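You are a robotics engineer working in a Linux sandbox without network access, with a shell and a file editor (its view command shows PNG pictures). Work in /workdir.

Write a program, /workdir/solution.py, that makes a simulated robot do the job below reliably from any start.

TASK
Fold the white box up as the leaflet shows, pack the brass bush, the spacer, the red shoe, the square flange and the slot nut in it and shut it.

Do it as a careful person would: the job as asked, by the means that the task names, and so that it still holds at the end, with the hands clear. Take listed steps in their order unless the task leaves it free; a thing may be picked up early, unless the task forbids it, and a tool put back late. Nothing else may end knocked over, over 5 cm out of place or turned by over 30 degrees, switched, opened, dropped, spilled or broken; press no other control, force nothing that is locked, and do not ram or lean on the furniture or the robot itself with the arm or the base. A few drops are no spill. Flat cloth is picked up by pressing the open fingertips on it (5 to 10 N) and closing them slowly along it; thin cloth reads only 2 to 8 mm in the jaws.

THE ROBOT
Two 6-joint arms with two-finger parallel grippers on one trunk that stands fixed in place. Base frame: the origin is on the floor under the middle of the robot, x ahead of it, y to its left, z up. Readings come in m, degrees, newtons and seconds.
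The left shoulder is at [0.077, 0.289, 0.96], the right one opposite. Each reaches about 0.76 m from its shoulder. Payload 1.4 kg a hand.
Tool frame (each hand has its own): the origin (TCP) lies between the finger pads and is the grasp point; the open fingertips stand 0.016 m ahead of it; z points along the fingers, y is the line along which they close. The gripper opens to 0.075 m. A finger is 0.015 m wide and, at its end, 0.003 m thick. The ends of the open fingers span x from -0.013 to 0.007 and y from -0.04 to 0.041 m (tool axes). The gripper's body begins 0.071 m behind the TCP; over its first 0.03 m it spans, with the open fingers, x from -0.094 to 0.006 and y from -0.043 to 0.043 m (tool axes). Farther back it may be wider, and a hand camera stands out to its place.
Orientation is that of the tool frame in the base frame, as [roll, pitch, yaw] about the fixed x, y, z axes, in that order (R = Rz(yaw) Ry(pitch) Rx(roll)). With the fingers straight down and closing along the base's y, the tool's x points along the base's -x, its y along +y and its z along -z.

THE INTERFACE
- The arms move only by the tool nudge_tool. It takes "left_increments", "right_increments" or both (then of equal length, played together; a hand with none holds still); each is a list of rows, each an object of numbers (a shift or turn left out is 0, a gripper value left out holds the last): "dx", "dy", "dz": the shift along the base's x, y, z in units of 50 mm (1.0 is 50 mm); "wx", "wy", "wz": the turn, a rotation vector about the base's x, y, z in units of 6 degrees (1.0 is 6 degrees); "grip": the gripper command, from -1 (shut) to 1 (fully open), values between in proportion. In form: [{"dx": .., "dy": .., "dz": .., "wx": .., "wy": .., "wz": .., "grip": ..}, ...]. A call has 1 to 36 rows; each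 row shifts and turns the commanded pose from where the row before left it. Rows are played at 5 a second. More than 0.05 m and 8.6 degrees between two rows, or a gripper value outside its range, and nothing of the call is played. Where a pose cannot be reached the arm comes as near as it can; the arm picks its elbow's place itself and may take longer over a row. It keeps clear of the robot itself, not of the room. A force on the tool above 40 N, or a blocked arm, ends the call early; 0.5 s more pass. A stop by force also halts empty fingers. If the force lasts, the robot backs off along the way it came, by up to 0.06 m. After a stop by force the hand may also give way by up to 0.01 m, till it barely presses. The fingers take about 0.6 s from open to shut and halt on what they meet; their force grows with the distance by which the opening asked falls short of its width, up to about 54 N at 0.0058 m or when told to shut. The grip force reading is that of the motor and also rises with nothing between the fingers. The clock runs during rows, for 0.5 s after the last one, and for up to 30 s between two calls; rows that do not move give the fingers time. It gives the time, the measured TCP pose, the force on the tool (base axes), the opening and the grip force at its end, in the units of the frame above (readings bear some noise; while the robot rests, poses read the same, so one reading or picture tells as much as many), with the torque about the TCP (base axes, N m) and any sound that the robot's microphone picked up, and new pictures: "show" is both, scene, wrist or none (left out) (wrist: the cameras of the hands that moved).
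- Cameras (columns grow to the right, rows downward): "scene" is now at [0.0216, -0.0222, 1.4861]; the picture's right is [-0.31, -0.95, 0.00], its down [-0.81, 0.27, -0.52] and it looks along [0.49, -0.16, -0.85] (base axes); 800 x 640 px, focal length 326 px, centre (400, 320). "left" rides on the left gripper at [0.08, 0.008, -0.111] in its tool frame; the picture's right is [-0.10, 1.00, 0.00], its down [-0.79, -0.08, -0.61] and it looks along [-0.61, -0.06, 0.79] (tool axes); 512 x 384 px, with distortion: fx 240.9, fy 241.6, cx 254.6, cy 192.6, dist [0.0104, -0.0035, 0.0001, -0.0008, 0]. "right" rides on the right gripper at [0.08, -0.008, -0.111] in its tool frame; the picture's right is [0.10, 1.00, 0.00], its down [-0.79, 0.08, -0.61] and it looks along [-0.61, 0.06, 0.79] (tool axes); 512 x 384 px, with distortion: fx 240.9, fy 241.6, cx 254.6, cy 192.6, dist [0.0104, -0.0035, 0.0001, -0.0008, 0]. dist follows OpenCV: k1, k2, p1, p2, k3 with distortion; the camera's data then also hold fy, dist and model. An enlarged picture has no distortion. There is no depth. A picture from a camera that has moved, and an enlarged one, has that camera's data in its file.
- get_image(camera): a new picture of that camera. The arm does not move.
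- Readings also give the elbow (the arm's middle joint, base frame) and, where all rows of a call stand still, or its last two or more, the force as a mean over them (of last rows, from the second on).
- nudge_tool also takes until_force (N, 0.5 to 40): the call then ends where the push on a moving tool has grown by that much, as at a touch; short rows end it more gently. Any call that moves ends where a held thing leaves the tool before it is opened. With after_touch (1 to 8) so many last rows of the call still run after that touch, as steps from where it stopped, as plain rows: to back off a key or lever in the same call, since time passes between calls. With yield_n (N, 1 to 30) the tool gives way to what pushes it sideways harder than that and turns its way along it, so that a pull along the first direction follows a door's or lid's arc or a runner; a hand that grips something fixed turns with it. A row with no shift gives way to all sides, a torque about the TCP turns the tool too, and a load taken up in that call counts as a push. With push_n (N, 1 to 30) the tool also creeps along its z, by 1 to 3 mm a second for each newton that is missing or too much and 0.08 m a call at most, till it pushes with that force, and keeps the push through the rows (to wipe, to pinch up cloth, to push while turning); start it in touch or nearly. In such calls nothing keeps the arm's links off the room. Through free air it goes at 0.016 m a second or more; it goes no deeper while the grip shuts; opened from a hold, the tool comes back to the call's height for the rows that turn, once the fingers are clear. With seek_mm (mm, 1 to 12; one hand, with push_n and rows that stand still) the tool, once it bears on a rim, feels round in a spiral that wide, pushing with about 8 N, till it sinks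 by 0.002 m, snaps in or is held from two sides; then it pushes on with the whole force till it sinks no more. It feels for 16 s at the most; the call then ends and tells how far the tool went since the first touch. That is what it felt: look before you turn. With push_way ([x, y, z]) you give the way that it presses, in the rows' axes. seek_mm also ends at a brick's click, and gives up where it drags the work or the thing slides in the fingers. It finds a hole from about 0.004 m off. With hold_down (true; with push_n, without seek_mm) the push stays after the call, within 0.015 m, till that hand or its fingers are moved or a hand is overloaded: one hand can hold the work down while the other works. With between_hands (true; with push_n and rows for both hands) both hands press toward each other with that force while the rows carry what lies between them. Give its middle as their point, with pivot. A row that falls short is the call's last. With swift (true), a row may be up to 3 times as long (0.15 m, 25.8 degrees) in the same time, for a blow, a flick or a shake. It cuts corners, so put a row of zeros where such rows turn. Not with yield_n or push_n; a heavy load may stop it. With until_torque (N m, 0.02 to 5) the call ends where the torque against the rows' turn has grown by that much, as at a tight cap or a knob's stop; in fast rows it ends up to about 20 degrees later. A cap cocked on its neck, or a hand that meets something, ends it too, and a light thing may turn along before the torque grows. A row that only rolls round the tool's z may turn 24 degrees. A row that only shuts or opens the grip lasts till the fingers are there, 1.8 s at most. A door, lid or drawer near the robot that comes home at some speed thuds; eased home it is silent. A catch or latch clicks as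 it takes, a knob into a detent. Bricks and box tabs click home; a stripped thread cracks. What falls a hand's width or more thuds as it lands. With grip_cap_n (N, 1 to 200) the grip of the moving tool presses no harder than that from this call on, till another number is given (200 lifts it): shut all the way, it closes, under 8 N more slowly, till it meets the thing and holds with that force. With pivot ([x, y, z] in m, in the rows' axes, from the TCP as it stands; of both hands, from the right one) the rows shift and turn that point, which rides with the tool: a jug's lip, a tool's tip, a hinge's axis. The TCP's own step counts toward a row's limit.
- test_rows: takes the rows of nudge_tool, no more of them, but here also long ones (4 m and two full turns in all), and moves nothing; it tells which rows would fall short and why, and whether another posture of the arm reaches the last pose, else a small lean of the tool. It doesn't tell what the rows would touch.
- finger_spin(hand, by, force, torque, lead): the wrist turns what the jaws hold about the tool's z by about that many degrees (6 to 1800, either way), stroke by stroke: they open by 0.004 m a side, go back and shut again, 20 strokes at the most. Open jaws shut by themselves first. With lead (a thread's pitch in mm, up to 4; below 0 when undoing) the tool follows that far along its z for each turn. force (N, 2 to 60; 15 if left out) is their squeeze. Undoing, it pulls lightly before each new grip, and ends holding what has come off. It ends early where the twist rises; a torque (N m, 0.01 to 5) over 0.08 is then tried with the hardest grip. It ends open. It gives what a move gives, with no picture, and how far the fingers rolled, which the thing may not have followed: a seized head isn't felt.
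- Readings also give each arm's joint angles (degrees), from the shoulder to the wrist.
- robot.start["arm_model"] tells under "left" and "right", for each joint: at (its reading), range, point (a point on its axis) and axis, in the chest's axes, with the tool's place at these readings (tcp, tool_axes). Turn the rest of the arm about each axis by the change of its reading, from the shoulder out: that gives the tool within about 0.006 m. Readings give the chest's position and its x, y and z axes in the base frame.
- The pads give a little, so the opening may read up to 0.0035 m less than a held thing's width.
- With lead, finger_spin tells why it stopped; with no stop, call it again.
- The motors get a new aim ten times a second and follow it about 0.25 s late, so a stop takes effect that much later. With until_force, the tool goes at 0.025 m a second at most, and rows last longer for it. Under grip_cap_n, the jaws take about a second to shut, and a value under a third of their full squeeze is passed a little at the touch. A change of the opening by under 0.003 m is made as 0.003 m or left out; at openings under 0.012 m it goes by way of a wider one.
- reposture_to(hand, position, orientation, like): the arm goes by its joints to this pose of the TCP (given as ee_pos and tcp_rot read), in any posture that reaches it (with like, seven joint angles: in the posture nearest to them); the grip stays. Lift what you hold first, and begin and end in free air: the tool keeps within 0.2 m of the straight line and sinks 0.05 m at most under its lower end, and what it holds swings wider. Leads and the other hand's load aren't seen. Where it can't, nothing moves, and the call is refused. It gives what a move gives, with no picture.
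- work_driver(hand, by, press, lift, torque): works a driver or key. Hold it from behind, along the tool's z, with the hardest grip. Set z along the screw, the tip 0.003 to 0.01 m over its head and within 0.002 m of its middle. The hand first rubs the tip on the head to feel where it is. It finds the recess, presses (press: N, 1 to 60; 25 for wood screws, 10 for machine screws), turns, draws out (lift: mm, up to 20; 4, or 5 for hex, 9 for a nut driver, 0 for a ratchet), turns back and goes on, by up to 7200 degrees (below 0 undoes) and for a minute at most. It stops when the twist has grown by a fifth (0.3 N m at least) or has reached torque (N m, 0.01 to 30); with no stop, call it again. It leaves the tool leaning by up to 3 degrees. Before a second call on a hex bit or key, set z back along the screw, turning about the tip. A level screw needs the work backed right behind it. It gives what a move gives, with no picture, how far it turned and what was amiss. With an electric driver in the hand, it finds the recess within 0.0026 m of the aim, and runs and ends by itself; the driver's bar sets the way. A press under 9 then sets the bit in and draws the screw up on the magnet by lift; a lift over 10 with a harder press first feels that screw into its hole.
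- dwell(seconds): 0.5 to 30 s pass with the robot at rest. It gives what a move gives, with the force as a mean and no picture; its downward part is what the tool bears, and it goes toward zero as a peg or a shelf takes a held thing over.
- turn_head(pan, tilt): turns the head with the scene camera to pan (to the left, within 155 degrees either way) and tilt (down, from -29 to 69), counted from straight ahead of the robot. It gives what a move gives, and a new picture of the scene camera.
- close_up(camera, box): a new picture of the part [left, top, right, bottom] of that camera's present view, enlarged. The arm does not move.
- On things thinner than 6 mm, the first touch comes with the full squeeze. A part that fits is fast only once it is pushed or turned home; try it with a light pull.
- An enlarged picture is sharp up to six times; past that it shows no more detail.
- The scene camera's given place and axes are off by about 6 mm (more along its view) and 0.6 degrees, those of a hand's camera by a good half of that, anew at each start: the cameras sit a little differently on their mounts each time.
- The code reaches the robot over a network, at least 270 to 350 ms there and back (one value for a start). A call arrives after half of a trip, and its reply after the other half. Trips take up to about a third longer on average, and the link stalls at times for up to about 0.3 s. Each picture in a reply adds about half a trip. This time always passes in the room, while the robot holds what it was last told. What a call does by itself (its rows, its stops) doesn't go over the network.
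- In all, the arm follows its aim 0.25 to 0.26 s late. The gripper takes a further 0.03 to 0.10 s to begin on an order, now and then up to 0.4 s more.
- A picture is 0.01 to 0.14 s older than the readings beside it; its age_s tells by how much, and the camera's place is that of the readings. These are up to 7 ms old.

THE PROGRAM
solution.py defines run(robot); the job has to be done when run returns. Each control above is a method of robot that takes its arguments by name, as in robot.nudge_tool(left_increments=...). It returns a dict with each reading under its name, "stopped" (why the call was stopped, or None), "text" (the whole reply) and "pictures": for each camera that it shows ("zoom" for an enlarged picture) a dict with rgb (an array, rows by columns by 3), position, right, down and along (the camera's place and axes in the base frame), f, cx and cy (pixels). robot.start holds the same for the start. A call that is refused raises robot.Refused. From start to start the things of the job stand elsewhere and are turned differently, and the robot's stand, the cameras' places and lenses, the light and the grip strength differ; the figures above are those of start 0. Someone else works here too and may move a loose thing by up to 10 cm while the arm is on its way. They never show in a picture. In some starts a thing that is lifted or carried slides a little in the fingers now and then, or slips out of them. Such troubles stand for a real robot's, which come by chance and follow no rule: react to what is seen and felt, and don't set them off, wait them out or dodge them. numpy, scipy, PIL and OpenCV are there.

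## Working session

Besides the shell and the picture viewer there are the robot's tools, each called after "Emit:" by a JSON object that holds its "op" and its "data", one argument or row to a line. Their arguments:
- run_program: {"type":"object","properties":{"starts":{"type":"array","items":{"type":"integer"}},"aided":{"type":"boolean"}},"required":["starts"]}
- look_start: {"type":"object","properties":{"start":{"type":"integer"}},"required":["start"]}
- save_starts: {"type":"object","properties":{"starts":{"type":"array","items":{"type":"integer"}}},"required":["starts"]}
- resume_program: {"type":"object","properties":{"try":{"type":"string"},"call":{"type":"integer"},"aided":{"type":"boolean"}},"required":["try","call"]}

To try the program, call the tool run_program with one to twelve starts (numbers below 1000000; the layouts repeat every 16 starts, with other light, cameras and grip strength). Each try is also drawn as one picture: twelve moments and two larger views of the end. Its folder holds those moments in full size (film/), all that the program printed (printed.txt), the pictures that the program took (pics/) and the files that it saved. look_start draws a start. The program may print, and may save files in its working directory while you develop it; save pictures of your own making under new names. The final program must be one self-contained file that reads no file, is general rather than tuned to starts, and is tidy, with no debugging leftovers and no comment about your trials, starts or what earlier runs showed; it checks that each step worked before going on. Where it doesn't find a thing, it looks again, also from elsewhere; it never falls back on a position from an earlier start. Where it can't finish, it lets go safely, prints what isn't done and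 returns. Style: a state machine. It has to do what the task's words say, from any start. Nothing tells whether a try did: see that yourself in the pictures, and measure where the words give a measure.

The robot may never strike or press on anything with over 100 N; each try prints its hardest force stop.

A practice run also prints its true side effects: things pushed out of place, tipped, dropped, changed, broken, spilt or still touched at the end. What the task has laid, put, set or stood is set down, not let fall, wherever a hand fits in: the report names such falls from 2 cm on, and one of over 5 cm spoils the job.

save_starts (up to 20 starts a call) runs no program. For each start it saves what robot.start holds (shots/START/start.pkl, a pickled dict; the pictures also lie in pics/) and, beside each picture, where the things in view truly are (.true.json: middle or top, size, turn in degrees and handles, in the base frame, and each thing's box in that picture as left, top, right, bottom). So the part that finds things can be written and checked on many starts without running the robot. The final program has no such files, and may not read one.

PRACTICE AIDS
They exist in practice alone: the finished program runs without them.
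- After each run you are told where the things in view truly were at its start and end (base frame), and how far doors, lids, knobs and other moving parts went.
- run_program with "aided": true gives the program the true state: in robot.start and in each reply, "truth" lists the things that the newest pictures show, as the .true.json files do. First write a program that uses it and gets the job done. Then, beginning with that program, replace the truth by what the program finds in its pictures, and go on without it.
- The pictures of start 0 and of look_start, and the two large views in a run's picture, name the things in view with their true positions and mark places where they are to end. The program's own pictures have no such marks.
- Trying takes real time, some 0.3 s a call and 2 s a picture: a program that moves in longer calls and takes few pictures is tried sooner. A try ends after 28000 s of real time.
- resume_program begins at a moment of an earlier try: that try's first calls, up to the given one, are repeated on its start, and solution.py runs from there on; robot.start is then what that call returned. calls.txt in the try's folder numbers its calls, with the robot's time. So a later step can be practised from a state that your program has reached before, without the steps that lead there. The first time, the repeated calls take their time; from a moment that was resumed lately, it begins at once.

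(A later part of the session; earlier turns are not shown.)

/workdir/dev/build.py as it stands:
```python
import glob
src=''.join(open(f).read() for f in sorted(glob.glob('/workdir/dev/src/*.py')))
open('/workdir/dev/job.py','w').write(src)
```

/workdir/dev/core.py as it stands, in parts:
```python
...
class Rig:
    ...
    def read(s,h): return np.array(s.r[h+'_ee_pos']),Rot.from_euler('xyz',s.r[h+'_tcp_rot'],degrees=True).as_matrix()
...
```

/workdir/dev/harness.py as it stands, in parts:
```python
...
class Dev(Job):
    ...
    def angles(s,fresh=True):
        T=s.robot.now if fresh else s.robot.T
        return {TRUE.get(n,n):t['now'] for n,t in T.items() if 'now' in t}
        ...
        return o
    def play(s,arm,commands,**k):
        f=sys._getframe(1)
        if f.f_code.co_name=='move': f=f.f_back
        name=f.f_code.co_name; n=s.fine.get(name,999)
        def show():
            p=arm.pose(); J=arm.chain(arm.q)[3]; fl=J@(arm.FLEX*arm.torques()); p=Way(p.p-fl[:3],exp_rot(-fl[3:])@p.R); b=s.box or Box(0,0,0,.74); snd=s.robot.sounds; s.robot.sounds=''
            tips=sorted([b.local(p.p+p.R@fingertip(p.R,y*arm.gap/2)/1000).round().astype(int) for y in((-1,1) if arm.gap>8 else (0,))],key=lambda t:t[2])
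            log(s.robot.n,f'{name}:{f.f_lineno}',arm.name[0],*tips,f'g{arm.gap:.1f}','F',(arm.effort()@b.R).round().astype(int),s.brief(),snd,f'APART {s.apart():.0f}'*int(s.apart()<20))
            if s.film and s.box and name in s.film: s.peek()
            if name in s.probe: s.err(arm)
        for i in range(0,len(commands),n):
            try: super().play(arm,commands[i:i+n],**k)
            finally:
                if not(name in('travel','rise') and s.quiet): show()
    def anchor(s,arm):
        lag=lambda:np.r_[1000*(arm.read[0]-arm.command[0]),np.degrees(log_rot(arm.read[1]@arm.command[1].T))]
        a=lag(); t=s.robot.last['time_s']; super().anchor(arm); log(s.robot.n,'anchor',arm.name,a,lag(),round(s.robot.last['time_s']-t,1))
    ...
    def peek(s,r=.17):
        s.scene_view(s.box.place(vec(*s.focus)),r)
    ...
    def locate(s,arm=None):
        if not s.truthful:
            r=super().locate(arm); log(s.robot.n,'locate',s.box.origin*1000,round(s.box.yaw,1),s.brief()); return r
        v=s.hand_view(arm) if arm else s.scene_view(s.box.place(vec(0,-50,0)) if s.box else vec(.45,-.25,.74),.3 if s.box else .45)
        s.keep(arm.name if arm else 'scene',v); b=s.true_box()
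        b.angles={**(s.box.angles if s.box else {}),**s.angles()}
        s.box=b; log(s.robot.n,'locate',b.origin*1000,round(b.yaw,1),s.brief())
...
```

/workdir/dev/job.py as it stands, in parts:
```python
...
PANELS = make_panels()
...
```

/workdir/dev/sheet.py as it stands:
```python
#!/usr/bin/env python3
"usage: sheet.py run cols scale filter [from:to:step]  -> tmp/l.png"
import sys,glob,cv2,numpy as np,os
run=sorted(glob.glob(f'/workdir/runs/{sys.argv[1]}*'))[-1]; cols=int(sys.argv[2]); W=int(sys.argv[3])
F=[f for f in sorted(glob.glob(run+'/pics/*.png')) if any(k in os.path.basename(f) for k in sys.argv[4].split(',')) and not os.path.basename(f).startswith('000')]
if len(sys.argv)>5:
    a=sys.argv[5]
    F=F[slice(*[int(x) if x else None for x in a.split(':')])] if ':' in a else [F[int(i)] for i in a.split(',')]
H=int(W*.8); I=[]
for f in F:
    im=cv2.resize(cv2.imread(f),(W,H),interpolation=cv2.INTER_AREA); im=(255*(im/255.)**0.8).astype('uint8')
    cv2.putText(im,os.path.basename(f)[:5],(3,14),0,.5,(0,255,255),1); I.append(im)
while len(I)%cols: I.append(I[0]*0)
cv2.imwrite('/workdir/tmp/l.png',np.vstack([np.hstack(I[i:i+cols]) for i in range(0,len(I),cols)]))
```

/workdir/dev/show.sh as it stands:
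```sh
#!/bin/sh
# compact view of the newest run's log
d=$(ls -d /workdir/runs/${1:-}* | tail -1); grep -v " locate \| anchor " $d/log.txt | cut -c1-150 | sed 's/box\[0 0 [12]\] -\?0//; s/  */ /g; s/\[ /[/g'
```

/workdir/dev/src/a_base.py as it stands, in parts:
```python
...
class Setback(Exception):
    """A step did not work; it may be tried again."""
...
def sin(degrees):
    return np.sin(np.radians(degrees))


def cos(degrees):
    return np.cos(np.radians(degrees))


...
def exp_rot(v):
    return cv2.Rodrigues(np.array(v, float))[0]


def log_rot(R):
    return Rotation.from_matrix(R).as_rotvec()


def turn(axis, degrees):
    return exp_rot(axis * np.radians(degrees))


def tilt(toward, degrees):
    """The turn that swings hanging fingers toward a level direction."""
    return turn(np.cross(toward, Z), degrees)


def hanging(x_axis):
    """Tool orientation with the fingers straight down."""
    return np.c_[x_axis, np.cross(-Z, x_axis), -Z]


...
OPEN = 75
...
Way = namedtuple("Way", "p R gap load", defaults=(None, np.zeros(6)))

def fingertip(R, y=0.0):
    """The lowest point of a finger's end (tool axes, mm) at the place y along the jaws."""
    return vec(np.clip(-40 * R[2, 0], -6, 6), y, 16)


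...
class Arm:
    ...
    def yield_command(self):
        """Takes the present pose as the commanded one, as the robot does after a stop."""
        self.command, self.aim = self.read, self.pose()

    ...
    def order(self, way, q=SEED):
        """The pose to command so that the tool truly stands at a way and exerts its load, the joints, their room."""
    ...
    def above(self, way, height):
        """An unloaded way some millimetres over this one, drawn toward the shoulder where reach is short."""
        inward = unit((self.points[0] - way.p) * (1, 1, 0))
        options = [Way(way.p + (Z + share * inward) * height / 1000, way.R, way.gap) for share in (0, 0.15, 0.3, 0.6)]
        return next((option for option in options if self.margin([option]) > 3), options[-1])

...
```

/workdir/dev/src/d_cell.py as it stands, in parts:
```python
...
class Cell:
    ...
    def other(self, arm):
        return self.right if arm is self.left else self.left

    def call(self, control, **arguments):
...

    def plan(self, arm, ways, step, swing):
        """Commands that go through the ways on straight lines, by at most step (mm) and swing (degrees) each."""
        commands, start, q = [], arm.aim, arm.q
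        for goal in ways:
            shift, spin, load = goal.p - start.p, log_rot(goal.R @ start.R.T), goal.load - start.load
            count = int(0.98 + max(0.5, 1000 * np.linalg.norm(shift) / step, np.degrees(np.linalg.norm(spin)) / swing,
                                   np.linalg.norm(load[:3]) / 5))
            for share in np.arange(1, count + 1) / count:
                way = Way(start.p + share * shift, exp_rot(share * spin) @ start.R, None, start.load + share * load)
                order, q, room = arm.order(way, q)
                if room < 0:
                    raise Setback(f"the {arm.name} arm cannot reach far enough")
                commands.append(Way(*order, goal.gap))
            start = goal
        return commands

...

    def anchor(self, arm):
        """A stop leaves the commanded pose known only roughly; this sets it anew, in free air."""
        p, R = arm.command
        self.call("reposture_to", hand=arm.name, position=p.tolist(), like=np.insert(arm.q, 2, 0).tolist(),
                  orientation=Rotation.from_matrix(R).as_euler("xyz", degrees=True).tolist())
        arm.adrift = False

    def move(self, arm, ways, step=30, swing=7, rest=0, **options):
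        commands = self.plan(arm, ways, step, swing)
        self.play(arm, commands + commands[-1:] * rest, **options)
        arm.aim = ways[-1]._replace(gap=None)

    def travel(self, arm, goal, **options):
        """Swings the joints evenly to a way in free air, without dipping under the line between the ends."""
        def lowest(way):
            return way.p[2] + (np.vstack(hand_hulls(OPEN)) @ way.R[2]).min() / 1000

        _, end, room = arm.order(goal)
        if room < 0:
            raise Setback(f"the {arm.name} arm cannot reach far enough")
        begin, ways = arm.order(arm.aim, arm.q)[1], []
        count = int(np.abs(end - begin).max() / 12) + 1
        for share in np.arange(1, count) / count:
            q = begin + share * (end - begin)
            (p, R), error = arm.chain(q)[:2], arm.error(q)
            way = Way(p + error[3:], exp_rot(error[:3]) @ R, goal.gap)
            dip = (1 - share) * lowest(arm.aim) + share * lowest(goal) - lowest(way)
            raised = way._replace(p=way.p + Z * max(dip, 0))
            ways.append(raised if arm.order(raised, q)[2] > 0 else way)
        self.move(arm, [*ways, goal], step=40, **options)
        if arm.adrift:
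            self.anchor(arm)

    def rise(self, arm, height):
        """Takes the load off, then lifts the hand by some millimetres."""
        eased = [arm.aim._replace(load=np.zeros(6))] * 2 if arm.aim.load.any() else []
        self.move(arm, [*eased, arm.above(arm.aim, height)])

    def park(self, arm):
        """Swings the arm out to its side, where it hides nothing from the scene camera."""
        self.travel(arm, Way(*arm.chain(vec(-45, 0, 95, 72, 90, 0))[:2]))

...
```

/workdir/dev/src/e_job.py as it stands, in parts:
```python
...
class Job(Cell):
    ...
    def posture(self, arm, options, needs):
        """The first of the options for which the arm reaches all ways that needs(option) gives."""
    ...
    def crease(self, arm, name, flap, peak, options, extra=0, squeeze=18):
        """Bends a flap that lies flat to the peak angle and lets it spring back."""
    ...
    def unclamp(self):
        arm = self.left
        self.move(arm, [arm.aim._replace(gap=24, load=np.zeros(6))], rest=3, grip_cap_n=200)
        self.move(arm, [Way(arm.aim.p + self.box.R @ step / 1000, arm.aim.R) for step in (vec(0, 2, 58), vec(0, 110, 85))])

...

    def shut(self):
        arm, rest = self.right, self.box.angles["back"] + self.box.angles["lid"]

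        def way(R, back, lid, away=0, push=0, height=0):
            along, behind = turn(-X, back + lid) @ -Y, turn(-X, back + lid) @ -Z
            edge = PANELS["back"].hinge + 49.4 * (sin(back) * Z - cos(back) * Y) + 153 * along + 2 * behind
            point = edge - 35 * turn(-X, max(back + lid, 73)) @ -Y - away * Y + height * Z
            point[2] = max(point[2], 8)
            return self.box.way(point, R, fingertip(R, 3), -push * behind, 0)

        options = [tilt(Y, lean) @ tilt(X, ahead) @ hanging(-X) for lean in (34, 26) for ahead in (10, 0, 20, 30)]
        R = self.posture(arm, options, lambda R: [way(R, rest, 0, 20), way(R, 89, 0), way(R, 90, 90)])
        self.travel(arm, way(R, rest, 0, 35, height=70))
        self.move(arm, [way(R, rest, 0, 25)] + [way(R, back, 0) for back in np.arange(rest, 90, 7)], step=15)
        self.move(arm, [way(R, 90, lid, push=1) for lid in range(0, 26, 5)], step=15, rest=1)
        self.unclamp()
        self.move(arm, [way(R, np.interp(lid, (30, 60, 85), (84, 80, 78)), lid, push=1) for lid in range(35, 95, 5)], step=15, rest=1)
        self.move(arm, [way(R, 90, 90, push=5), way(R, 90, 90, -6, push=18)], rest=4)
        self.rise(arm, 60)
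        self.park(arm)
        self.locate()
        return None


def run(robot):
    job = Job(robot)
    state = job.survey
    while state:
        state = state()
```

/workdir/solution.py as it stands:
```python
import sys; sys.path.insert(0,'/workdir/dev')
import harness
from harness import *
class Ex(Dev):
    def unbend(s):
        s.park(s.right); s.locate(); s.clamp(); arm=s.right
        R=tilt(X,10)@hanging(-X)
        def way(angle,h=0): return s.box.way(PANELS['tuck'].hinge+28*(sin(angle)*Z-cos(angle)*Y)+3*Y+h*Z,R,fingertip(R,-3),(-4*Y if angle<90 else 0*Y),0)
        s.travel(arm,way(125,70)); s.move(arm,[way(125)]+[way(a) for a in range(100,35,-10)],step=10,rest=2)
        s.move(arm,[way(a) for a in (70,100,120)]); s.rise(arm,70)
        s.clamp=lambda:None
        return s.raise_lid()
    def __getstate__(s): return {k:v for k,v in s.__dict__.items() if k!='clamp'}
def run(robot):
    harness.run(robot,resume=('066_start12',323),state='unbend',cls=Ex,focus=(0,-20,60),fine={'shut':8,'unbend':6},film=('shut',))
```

View /workdir/tmp/l.png

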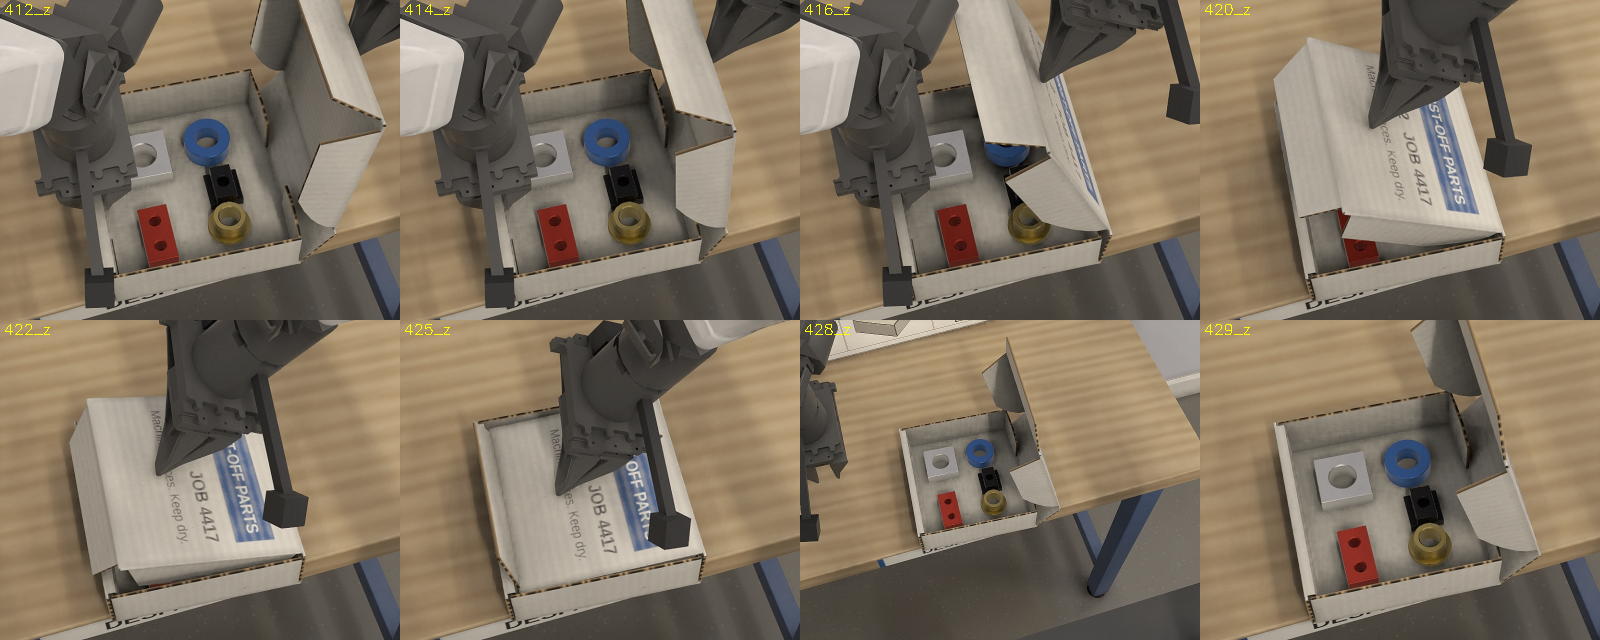

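```bash
cd /workdir; python3 - <<'E'
p='dev/src/d_cell.py'; s=open(p).read()
a=s.index('    def plan(self'); b=s.index('    def anchor(self')
s=s[:a]+'''    def plan(self, courses, step, swing):
        """Commands that take the arms through their ways on straight lines, step (mm) or swing (degrees) at a time."""
        commands, joints = [], {arm: arm.q for arm in courses}
        for number in range(len(next(iter(courses.values())))):
            legs = {arm: ([arm.aim, *ways][number], ways[number]) for arm, ways in courses.items()}
            count = int(0.98 + max(max(0.5, 1000 * np.linalg.norm(goal.p - start.p) / step,
                                       np.degrees(np.linalg.norm(log_rot(goal.R @ start.R.T))) / swing,
                                       np.linalg.norm((goal.load - start.load)[:3]) / 5) for start, goal in legs.values()))
            for share in np.arange(1, count + 1) / count:
                commands.append({})
                for arm, (start, goal) in legs.items():
                    order, joints[arm], room = arm.order(between(start, goal, share), joints[arm])
                    if room < 0:
                        raise Setback(f"the {arm.name} arm cannot reach far enough")
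                    commands[-1][arm] = Way(*order, goal.gap)
        return commands

    def play(self, commands, carrying=False, **options):
        """Sends commands as rows. Card that springs out of the jaws ends a call; the rest is then sent anew."""
        while commands:
            last = {arm: Way(*arm.command) for arm in commands[0]}
            rows, owners = {arm: [] for arm in last}, []
            for number, command in enumerate(commands[:30]):
                deltas = {arm: np.r_[(way.p - last[arm].p) / 0.05, np.degrees(log_rot(way.R @ last[arm].R.T)) / 6]
                          for arm, way in command.items()}
                parts = int(1.02 + max(max(np.linalg.norm(delta[:3]), np.linalg.norm(delta[3:]) / 1.4)
                                       for delta in deltas.values()))
                if len(owners) + parts > 36:
                    break
                for arm, way in command.items():
                    row = dict(zip(("dx", "dy", "dz", "wx", "wy", "wz"), map(float, deltas[arm] / parts)))
                    if way.gap is not None:
                        row["grip"] = float(np.clip(2 * way.gap / OPEN - 1, -1, 1))
                    rows[arm] += [row] * parts
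                owners, last = owners + [number] * parts, command
            resting = {arm: (arm.read, arm.command) for arm in self.arms if arm not in rows}
            reply = self.call("nudge_tool", **{arm.name + "_increments": rows[arm] for arm in rows}, **options)
            trouble = reply["stopped"] or next((f"{key}: {reply[key]}" for key in reply if "reach" in key), None)
            if not trouble:
                for arm, way in last.items():
                    arm.command = way[:2]
                commands = commands[owners[-1] + 1:]
                continue
            for arm in rows:
                arm.yield_command()
            for holder, (holder.command, pressing) in resting.items():
                self.play([{holder: Way(*pressing)}] * 2)
            self.left.adrift = self.right.adrift = True
            row = re.search(r"row (\\d+).*left the tool", trouble)
            if carrying or not row:
                raise Setback(f"a move was stopped ({trouble})")
            commands = commands[owners[int(row[1]) - 1]:]

'''+s[b:]
a=s.index('    def move(self'); b=s.index('    def travel(self')
s=s[:a]+'''    def move(self, arm, ways, step=30, swing=7, rest=0, along=None, **options):
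        """Takes an arm through ways, and the other arm at the same time through the ways given as along."""
        courses = {arm: ways, self.other(arm): along} if along else {arm: ways}
        commands = self.plan(courses, step, swing)
        self.play(commands + commands[-1:] * rest, **options)
        for moved, course in courses.items():
            moved.aim = course[-1]._replace(gap=None)

'''+s[b:]
s=s.replace('''            for holder, (holder.command, pressing) in resting.items():
''','''            for holder, (read, pressing) in resting.items():
                holder.command = read
''')
open(p,'w').write(s)
p='dev/src/a_base.py'; s=open(p).read()
s=s.replace('''def fingertip(''','''def between(start, goal, share):
    return Way(start.p + share * (goal.p - start.p), exp_rot(share * log_rot(goal.R @ start.R.T)) @ start.R,
               goal.gap, start.load + share * (goal.load - start.load))


def fingertip(''')
open(p,'w').write(s)

p='dev/harness.py'; s=open(p).read()
s=s.replace("def play(s,arm,commands,**k):","def play(s,commands,**k):").replace("        def show():\n","        def show(arm):\n")
s=s.replace("            if s.film and s.box and name in s.film: s.peek()\n","")
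s=s.replace("super().play(arm,commands[i:i+n],**k)","super().play(commands[i:i+n],**k)")
s=s.replace("if not(name in('travel','rise') and s.quiet): show()","if not(name in('travel','rise') and s.quiet):\n                    if s.film and s.box and name in s.film: s.peek()\n                    [show(a) for a in commands[0]]")
open(p,'w').write(s)

p='dev/src/e_job.py'; s=open(p).read()
a=s.index('    def shut(self):'); b=s.index('def run(robot)')
s=s[:a]+'''    def on_lid(self, R, back, lid, reach, gap=0, push=0, away=0):
        """The way at which the right hand's front finger pushes the lid's back at some distance from its crease."""
        along, behind = turn(-X, back + lid) @ -Y, turn(-X, back + lid) @ -Z
        edge = PANELS["back"].hinge + 49.4 * (sin(back) * Z - cos(back) * Y) + 153 * along + 2 * behind
        point = edge - (153 - reach) * turn(-X, max(back + lid, 73)) @ -Y - away * Y
        point[2] = max(point[2], 8)
        return self.box.way(point, R, fingertip(R, gap / 2 + 2), -push * behind, gap)

    def shut(self):
        arm, rest = self.right, self.box.angles["back"] + self.box.angles["lid"]
        options = [tilt(Y, 34) @ tilt(X, ahead) @ hanging(-X) for ahead in (10, 0, 20, 30)]
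        R = self.posture(arm, options, lambda R: [self.on_lid(R, back, lid, 118) for back, lid in ((rest, 0), (89, 0), (90, 60))])
        start = self.on_lid(R, rest, 0, 118, away=30)
        self.travel(arm, arm.above(start, 70))
        self.move(arm, [start] + [self.on_lid(R, back, 0, 118) for back in np.arange(rest, 90, 7)]
                  + [self.on_lid(R, 90, lid, 118, push=1) for lid in range(0, 21, 5)], step=15, rest=1)
        self.unclamp()
        self.move(arm, [self.on_lid(R, 90, lid, 118, push=1) for lid in range(25, 56, 5)], step=15)
        self.move(arm, [self.on_lid(R, 90, lid, reach, gap, 2) for lid, reach, gap in (
            (57, 118, 15), (59, 118, 30), (61, 118, 45), (63, 118, 60), (65, 118, OPEN), (66, 100, OPEN), (66, 67, OPEN))], step=10, rest=2)
        self.locate()
        return self.tuck_in

    def tuck_in(self):
        arm, first, lid = self.left, self.box.angles["tuck"], self.box.angles["lid"]
        base = self.box.R.T @ self.right.aim.R

        def way(R, lid, tuck, push=0, away=0):
            lid_way, tuck_way = turn(-X, 90 + lid) @ -Y, turn(-X, 90 + lid + tuck) @ -Y
            point = PANELS["back"].hinge + 49.4 * Z + 153 * lid_way + 22 * tuck_way + (2 + away) * turn(X, 90) @ tuck_way
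            return self.box.way(point, R, fingertip(R, -3), -push * lid_way, 0)

        def backing(push):
            return self.right.aim._replace(load=self.right.aim.load + self.box.way(
                np.zeros(3), base, fingertip(base, -OPEN / 2), push * Y).load)

        options = [tilt(-Y, 22) @ tilt(X, lean) @ hanging(-X) for lean in (18, 26, 34)]
        R = self.posture(arm, options, lambda R: [way(R, lid, first, away=25), way(R, 80, 100)])
        self.travel(arm, way(R, lid, first, away=30))
        self.move(arm, [way(R, lid, first, away=5)], rest=1)
        steps = [(lid, first, 2), (lid, (first + 108) / 2, 5), (lid + 2, 108, 7)]
        self.move(arm, [way(R, *step) for step in steps], along=[backing(step[2]) for step in steps], step=8, rest=2)
        self.move(arm, [way(R, angle, 180 - angle - 2, 7) for angle in (72, 75, 78, 80)], step=8, rest=2)
        flat = tilt(Y, -14) @ base
        pressing = self.on_lid(flat, 90, 82, 70, OPEN, 4)
        self.move(self.right, [pressing._replace(load=pressing.load + backing(7).load * 0 + np.r_[self.box.R @ Y * 7, 0, 0, 0])], rest=1)
        self.move(arm, [way(R, 80, 98, 3), way(R, 80, 98, 0, 12)], along=[pressing] * 2)
        self.move(self.right, [self.on_lid(flat, 90, 90, 70, OPEN, 12)], rest=3)
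        self.rise(self.right, 60)
        self.rise(arm, 60)
        self.park(arm)
        self.park(self.right)
        self.locate()
        self.call("dwell", seconds=20)
        self.locate()
        return None


'''+s[b:]
open(p,'w').write(s)
E
sed -i 's/for a in range(100,35,-10)/for a in range(100,5,-10)/; s/for a in (70,100,120)\]/for a in (30,50,70,100,120)]/' solution.py
sed -i "s/fine={'shut':8,'unbend':6},film=('shut',)/fine={'tuck_in':3,'unbend':12},film=('shut','tuck_in')/" solution.py; python3 -c "
import sys; sys.path.insert(0,'dev'); import harness"
```

```text
(no output)
```

Emit:
{"op": "resume_program", "data": {
  "try": "066_start12",
  "call": 323,
  "aided": true
}}

```text
start 12: the program ran to its end; ended at 801 s after 53 calls; force stops 1, the hardest at 51 N; side effects: sample box lid is still touched; picture: runs/071_start12/film.png
truly, at the start (base frame, m): white box middle [0.477, -0.137, 0.741], turned 165.0 degrees; brass bush middle [0.665, 0.299, 0.75], turned 50.0 degrees; white box inside top [0.476, -0.139, 0.743], turned 165.0 degrees; spacer middle [0.622, 0.19, 0.748], turned -124.0 degrees; red shoe middle [0.548, 0.212, 0.749], turned 56.0 degrees; square flange middle [0.462, 0.211, 0.748], turned -67.0 degrees; slot nut middle [0.403, 0.3, 0.75], turned 87.0 degrees; white box right side middle [0.369, -0.108, 0.741], turned to -0.0 degrees (shut 90.0, open 0.0); white box right front ear middle [0.397, -0.004, 0.741], turned to -0.0 degrees (shut 90.0, open 0.0); white box right back ear middle [0.342, -0.21, 0.741], turned to 0.0 degrees (shut 90.0, open 0.0); white box front wall middle [0.504, -0.034, 0.741], turned to -0.0 degrees (shut 90.0, open 0.0); white box back wall middle [0.449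, -0.24, 0.741], turned to -0.0 degrees (shut 90.0, open 0.0); white box wall top middle [0.512, -0.007, 0.741], turned to -0.0 degrees (shut 90.0, open 0.0); white box inner wall middle [0.519, 0.019, 0.741], turned to -0.0 degrees (shut 90.0, open 0.0); white box right lid wing middle [0.325, -0.314, 0.741], turned to 0.0 degrees (shut 90.0, open 0.0); black collet nut middle [0.439, 0.459, 0.752], turned 0.0 degrees
truly, at the end (base frame, m): white box middle [0.422, -0.128, 0.741], turned 177.0 degrees; brass bush middle [0.38, -0.155, 0.753], turned 39.0 degrees; white box inside top [0.422, -0.13, 0.743], turned 177.0 degrees; spacer middle [0.464, -0.158, 0.751], turned -116.0 degrees; red shoe middle [0.382, -0.089, 0.752], turned -2.0 degrees; square flange middle [0.463, -0.096, 0.751], turned -3.0 degrees; slot nut middle [0.415, -0.159, 0.753], turned -3.0 degrees; white box lid flap middle [0.426, -0.047, 0.796], turned to 55.3 degrees (shut 90.0, open 0.0); white box wall top middle [0.426, -0.05, 0.79], turned to 91.0 degrees (shut 90.0, open 0.0); white box lid middle [0.421, -0.136, 0.8], turned to 85.7 degrees (shut 90.0, open 0.0); white box front wall middle [0.426, -0.046, 0.766], turned to 89.4 degrees (shut 90.0, open 0.0); white box inner wall middle [0.426, -0.053, 0.766], turned to 88.2 degrees (shut 90.0, open 0.0); white box right front ear middle [0.369, -0.046, 0.766], turned to 89.6 degrees (shut 90.0, open 0.0); white box back wall middle [0.417, -0.211, 0.766], turned to 86.8 degrees (shut 90.0, open 0.0); white box left lid wing middle [0.502, -0.135, 0.782], turned to 94.7 degrees (shut 90.0, open 0.0); white box right lid wing middle [0.342, -0.126, 0.782], turned to 96.6 degrees (shut 90.0, open 0.0)
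truly, parts that move: white box right side turns from 90 (shut) to 0 (open) degrees: -0 at the start, -0 to 89.1 on the way, 89.1 at the end; white box right front ear turns from 90 (shut) to 0 (open) degrees: -0 at the start, -0 to 91 on the way, 89.6 at the end; white box right back ear turns from 90 (shut) to 0 (open) degrees: 0 at the start, 0 to 89.4 on the way, 89.4 at the end; white box front wall turns from 90 (shut) to 0 (open) degrees: -0 at the start, -0 to 90.7 on the way, 89.4 at the end; white box back wall turns from 90 (shut) to 0 (open) degrees: -0 at the start, -0 to 91 on the way, 86.8 at the end; white box wall top turns from 90 (shut) to 0 (open) degrees: -0 at the start, -0 to 91 on the way, 91 at the end; white box inner wall turns from 90 (shut) to 0 (open) degrees: -0 at the start, -0 to 94 on the way, 88.2 at the end; white box right lid wing turns from 90 (shut) to 0 (open) degrees: 0 at the start, 0 to 97.5 on the way, 96.6 at the end
SETBACK a move was stopped (stopped in row 3 (right hand): the force on the tool passed its limit at 51 N (the readings are from after the stop); the commanded pose is now the measured one)
```

```bash
cd /workdir; dev/show.sh; python3 dev/sheet.py 071 4 400 zoom -16:
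```

```text
== unbend 323 702.9
327 clamp:1128 l [1 72 12] [1 82 12] g9.6 F [0 0 -3] box[0 2 1] 0 top=86 
328 clamp:1131 l [3 80 3] [3 71 4] g9.2 F [-1 0 -16] box[0 2 1] 0 inner=92 top=88 
330 unbend:9 r [1 -297 30] g0.0 F [0 -2 -3] box[0 2 1] 0 tuck=60 
331 unbend:9 r [1 -318 8] g0.0 F [0 -1 -3] box[0 2 1] 0 tuck=11 
332 unbend:10 r [0 -266 25] g0.0 F [0 0 0] box[0 2 1] 0 tuck=42 
337 raise_lid:1166 r [83 -236 14] g2.8 F [0 0 0] fW=95 lid=-1 
338 raise_lid:1167 r [80 -135 137] g3.2 F [-1 2 1] box[-1 -1 4] -1 tilt2 front=90 fW=94 lid=1 tuck=43 
339 raise_lid:1168 r [64 -199 91] [94 -199 94] g30.4 F [1 -1 -2] box[-2 -2 1] -2 front=90 fW=95 lid=8 
== shut 342 752.1
346 shut:1188 r [1 -47 162] g0.0 F [0 4 -3] tuck=47 lid=25 
347 unclamp:1135 l [1 67 3] [0 91 3] g24.0 F [0 0 -2] inner=91 
348 unclamp:1136 l [0 174 86] [0 198 86] g24.0 F [0 0 -1] back=86 
350 shut:1191 r [1 14 122] g0.0 F [0 1 -3] lid=53 back=90 
352 shut:1192 r [3 -58 56] [4 -3 105] g74.0 F [0 -4 -12] box[0 -13 1] 0 lid=89 back=87 fB=89 nW=97 nB=89 
== tuck_in 353 775.3
356 tuck_in:1213 l [0 96 25] g0.0 F [1 -7 -5] tuck=44 front=91 lid=88 nF=91 
358 tuck_in:1215 l [-4 87 24] g0.0 F [2 -16 -8] box[0 -4 1] 0 tuck=67 top=89 inner=90 lid=81 back=91 fB=96 
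358 tuck_in:1215 r [3 -46 58] [3 9 108] g74.4 F [1 8 -14] box[0 -4 1] 0 
360 tuck_in:1215 l [-4 87 24] g0.0 F [2 -16 -8] box[0 -4 1] 0 tuck=67 fB=102 
360 tuck_in:1215 r [3 -46 58] [3 9 108] g74.4 F [1 8 -14] box[0 -4 1] 0 
362 tuck_in:1216 l [-3 80 35] g0.0 F [-2 -7 8] box[-1 -4 1] 1 top=90 tuck=78 inner=89 lid=75 nF=90 
364 tuck_in:1216 l [-4 71 62] g0.0 F [0 -5 4] box[0 -4 1] 1 tuck=88 top=91 lid=74 front=89 inner=88 
366 tuck_in:1216 l [-3 69 65] g0.0 F [1 -8 -5] box[0 -4 1] 1 
368 tuck_in:1216 l [-1 69 63] g0.0 F [2 -10 -9] box[0 -4 1] 1 tuck=90 front=90 nF=91 
370 tuck_in:1219 r [0 -47 61] [0 17 99] g74.0 F [3 7 -27] box[0 -4 1] 1 tuck=89 lid=75 back=90 
372 tuck_in:1220 l [0 85 53] g0.0 F [0 1 1] box[0 -4 1] 1 lid=79 tuck=82 front=89 nF=90 back=86 
372 tuck_in:1220 r [-1 -52 58] [1 12 95] g73.6 F [3 0 -26] box[0 -4 1] 1 
374 play:583 l [-1 87 53] g0.0 F [0 1 1] box[0 -4 1] 1 tuck=56 lid=86 back=87 STOP:row 3 (right hand): the force on the tool passed its limit 
375 tuck_in:1221 r [0 -50 55] [2 15 92] g74.8 F [0 0 1] box[0 -4 1] 1 
SETBACK a move was stopped (stopped in row 3 (right hand): the force on the tool passed its limit at 51 N (the readings are from after the stop); the 
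end {'tuck': 55.5, 'top': 91.0, 'lid': 85.6, 'front': 89.4, 'inner': 88.2, 'near front ear': 89.6, 'back': 86.8, 'far wing': 94.7, 'near wing': 96.6}
```

View /workdir/tmp/l.png

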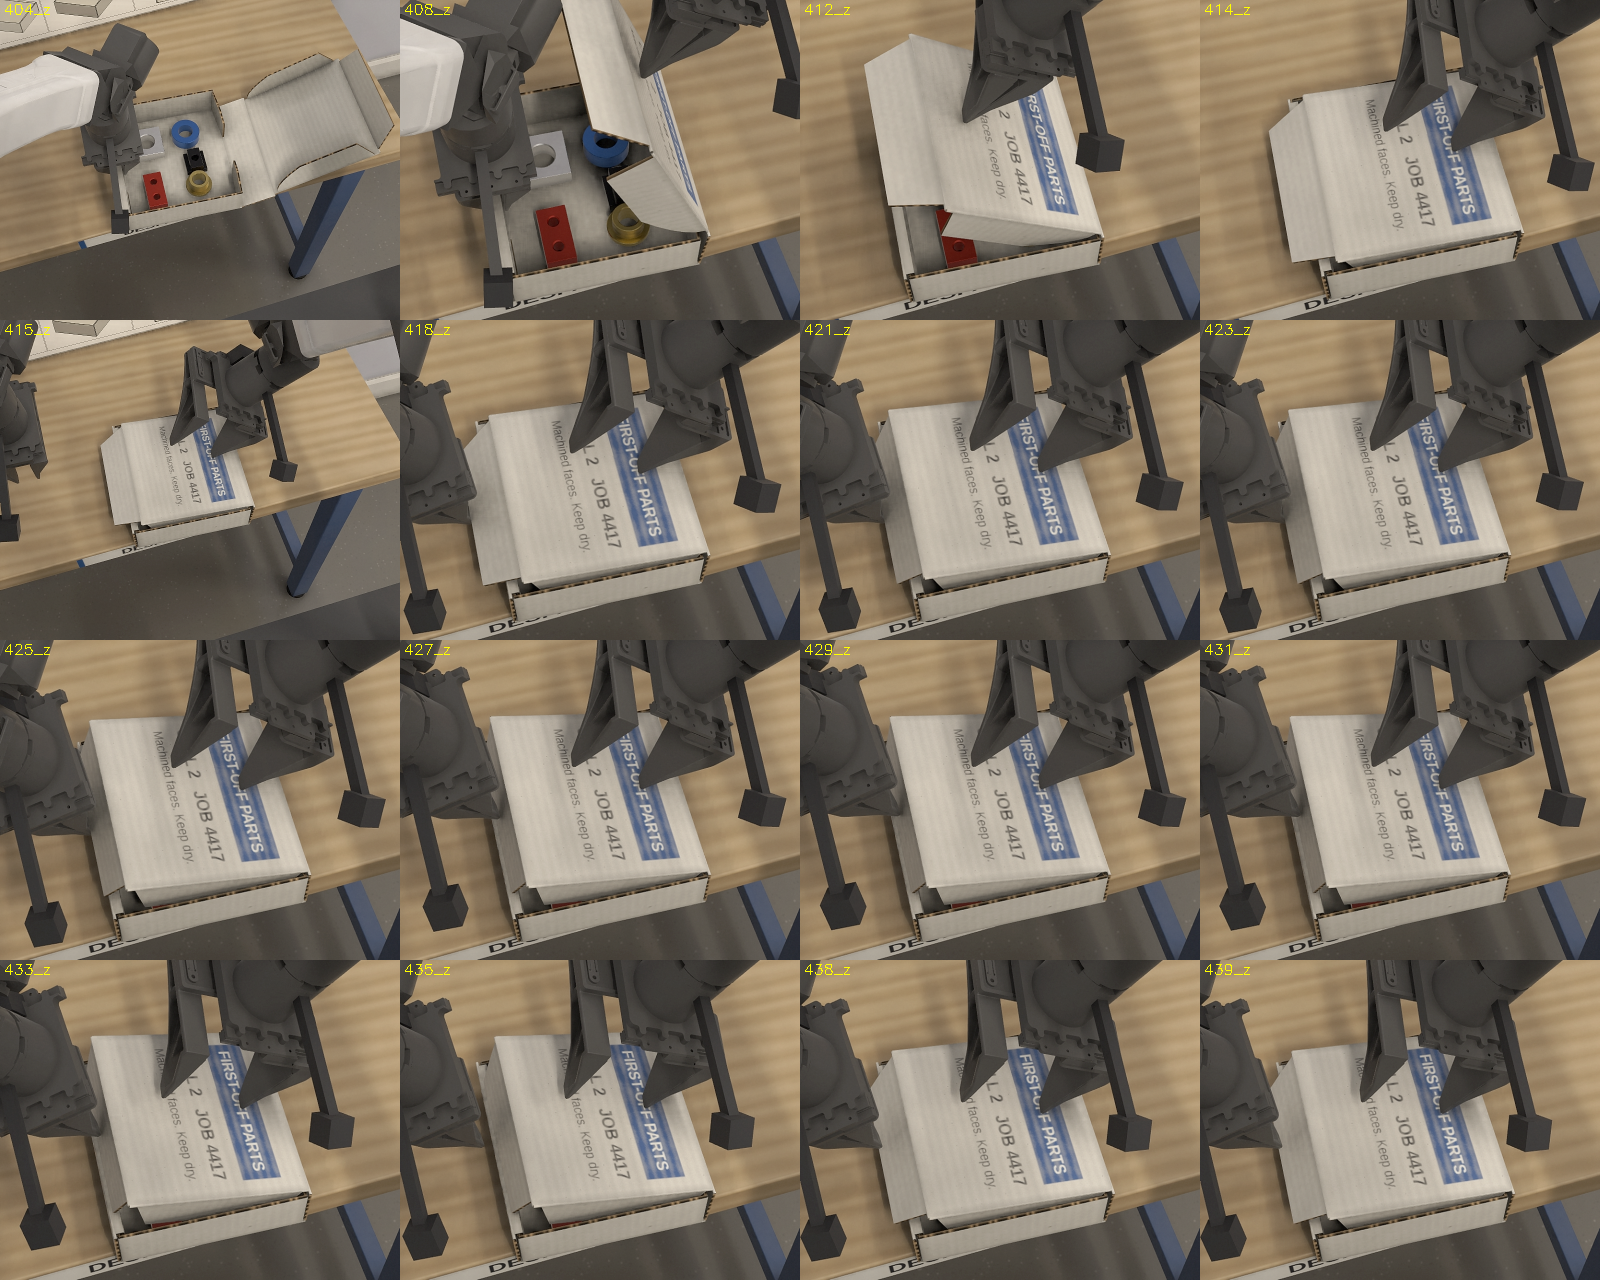

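```bash
cd /workdir; python3 - <<'E'
p='dev/src/e_job.py'; s=open(p).read()
s=s.replace('''            (57, 118, 15), (59, 118, 30), (61, 118, 45), (63, 118, 60), (65, 118, OPEN), (66, 100, OPEN), (66, 67, OPEN))], step=10, rest=2)''',
'''            (52, 60, 0), (52, 60, 15), (52, 60, 30), (52, 60, 45), (52, 60, 60), (52, 60, OPEN), (52, 60, OPEN), (65, 58, OPEN), (65, 67, OPEN))], step=10, rest=2)''')
s=s.replace("for lid in range(25, 56, 5)]","for lid in range(25, 51, 5)]")
s=s.replace("self.move(self.right, [self.on_lid(flat, 90, 90, 70, OPEN, 12)], rest=3)","self.move(self.right, [self.on_lid(flat, 90, 90, 70, OPEN, 9)], rest=3)")
open(p,'w').write(s)
E
cat > solution.py <<'E'
import sys; sys.path.insert(0,'/workdir/dev')
import harness
def run(robot): harness.run(robot,resume=('071_start12',342),focus=(0,-20,60),fine={'tuck_in':3,'shut':12},film=('shut','tuck_in'))
E
```

```text
(no output)
```

Emit:
{"op": "resume_program", "data": {
  "try": "071_start12",
  "call": 342,
  "aided": true
}}

```text
start 12: the program ran to its end; ended at 839 s after 47 calls; force stops 0; side effects: none; picture: runs/072_start12/film.png
truly, at the start (base frame, m): white box middle [0.477, -0.137, 0.741], turned 165.0 degrees; brass bush middle [0.665, 0.299, 0.75], turned 50.0 degrees; white box inside top [0.476, -0.139, 0.743], turned 165.0 degrees; spacer middle [0.622, 0.19, 0.748], turned -124.0 degrees; red shoe middle [0.548, 0.212, 0.749], turned 56.0 degrees; square flange middle [0.462, 0.211, 0.748], turned -67.0 degrees; slot nut middle [0.403, 0.3, 0.75], turned 87.0 degrees; white box right side middle [0.369, -0.108, 0.741], turned to -0.0 degrees (shut 90.0, open 0.0); white box right front ear middle [0.397, -0.004, 0.741], turned to -0.0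 degrees (shut 90.0, open 0.0); white box right back ear middle [0.342, -0.21, 0.741], turned to 0.0 degrees (shut 90.0, open 0.0); white box front wall middle [0.504, -0.034, 0.741], turned to -0.0 degrees (shut 90.0, open 0.0); white box back wall middle [0.449, -0.24, 0.741], turned to -0.0 degrees (shut 90.0, open 0.0); white box wall top middle [0.512, -0.007, 0.741], turned to -0.0 degrees (shut 90.0, open 0.0); white box inner wall middle [0.519, 0.019, 0.741], turned to -0.0 degrees (shut 90.0, open 0.0); white box right lid wing middle [0.325, -0.314, 0.741], turned to 0.0 degrees (shut 90.0, open 0.0); black collet nut middle [0.439, 0.459, 0.752], turned 0.0 degrees
truly, at the end (base frame, m): white box middle [0.425, -0.087, 0.741], turned 177.0 degrees; brass bush middle [0.383, -0.115, 0.753], turned 39.0 degrees; white box inside top [0.425, -0.089, 0.743], turned 177.0 degrees; spacer middle [0.467, -0.118, 0.751], turned -116.0 degrees; red shoe middle [0.386, -0.05, 0.752], turned -3.0 degrees; square flange middle [0.466, -0.057, 0.751], turned -4.0 degrees; slot nut middle [0.418, -0.119, 0.753], turned -3.0 degrees; black collet nut middle [0.439, 0.544, 0.752], turned 0.0 degrees; black collet nut middle [0.439, 0.459, 0.752], turned 0.0 degrees; black collet nut middle [0.439, 0.629, 0.752], turned 0.0 degrees; spring collet middle [0.559, 0.514, 0.762], turned 0.0 degrees; spring collet middle [0.559, 0.459, 0.762], turned 0.0 degrees; spring collet middle [0.559, 0.404, 0.762], turned 0.0 degrees; collet stand middle [0.559, 0.459, 0.748], turned -90.0 degrees; white box right back ear middle [0.361, -0.162, 0.766], turned to 89.5 degrees (shut 90.0, open 0.0); white box back wall middle [0.42, -0.17, 0.766], turned to 87.6 degrees (shut 90.0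, open 0.0)
truly, parts that move: white box right side turns from 90 (shut) to 0 (open) degrees: -0 at the start, -0 to 89.6 on the way, 89.6 at the end; white box right front ear turns from 90 (shut) to 0 (open) degrees: -0 at the start, -0 to 90 on the way, 89.6 at the end; white box right back ear turns from 90 (shut) to 0 (open) degrees: 0 at the start, 0 to 90.1 on the way, 89.5 at the end; white box front wall turns from 90 (shut) to 0 (open) degrees: -0 at the start, -0 to 90.5 on the way, 89.4 at the end; white box back wall turns from 90 (shut) to 0 (open) degrees: -0 at the start, -0 to 90.5 on the way, 87.6 at the end; white box wall top turns from 90 (shut) to 0 (open) degrees: -0 at the start, -0 to 88.4 on the way, 88.4 at the end; white box inner wall turns from 90 (shut) to 0 (open) degrees: -0 at the start, -0 to 94 on the way, 90.8 at the end; white box right lid wing turns from 90 (shut) to 0 (open) degrees: 0 at the start, 0 to 97.5 on the way, 96.7 at the end
```

```bash
cd /workdir; dev/show.sh; python3 dev/sheet.py 072 4 360 zoom -16:
```

```text
== shut 342 752.5
345 shut:1188 r [0 -244 75] g0.0 F [0 0 2] tuck=48 lid=10 
347 shut:1188 r [1 -128 159] g0.0 F [0 -1 2] lid=24 
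349 shut:1188 r [0 -47 162] g0.0 F [1 4 -4] lid=25 
350 unclamp:1135 l [1 67 2] [1 91 3] g24.0 F [0 0 -1] inner=91 
351 unclamp:1136 l [-2 177 86] [-2 201 87] g24.0 F [0 0 0] back=86 
353 shut:1191 r [-1 7 130] g0.0 F [0 1 -2] lid=48 back=90 
355 shut:1192 r [0 -96 49] [0 -34 92] g75.2 F [0 1 -4] box[-1 8 1] 0 lid=44 fB=90 nB=90 
357 shut:1192 r [0 -89 36] [-1 -26 77] g74.8 F [0 2 -2] box[-1 9 1] 0 lid=60 
== tuck_in 358 779.4
361 tuck_in:1213 l [0 77 128] g0.0 F [0 -1 -1] 
363 tuck_in:1215 l [0 62 116] g0.0 F [0 -3 -3] box[0 3 1] 0 tuck=80 lid=59 back=89 
363 tuck_in:1215 r [-1 -85 40] [-1 -25 85] g75.2 F [0 1 0] box[0 3 1] 0 
365 tuck_in:1215 l [-1 50 105] g0.0 F [0 -3 -2] box[0 3 1] 0 tuck=114 lid=61 back=87 
365 tuck_in:1215 r [-1 -82 41] [-1 -23 87] g75.2 F [0 2 1] box[0 3 1] 0 
367 tuck_in:1215 l [-1 50 105] g0.0 F [0 -3 -2] box[0 3 1] 0 
367 tuck_in:1215 r [-1 -82 41] [-1 -23 87] g75.2 F [0 2 1] box[0 3 1] 0 
369 tuck_in:1216 l [0 51 90] g0.0 F [1 -3 -4] box[0 3 1] 0 tuck=117 lid=60 back=88 
371 tuck_in:1216 l [0 52 70] g0.0 F [0 -2 -2] box[0 3 1] 0 tuck=108 lid=57 back=90 
373 tuck_in:1216 l [0 53 66] g0.0 F [0 -2 -2] box[0 3 1] 0 tuck=106 
375 tuck_in:1219 r [1 -66 46] [0 1 79] g74.8 F [2 6 -15] box[2 18 1] 1 tuck=118 lid=65 back=90 
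377 tuck_in:1220 l [-1 89 53] g0.0 F [0 -1 0] box[2 17 1] 1 tuck=92 back=86 lid=80 fB=89 nB=89 
377 tuck_in:1220 r [2 -79 38] [2 -9 66] g75.2 F [0 -2 -5] box[2 17 1] 1 
379 tuck_in:1221 r [1 -86 24] [0 -15 49] g75.2 F [0 -3 -5] box[1 15 1] 1 back=88 tuck=85 lid=95 
381 tuck_in:1221 r [1 -86 24] [0 -15 49] g75.2 F [0 -3 -5] box[1 15 1] 1 
end {'near back ear': 89.5, 'back': 87.6}
```

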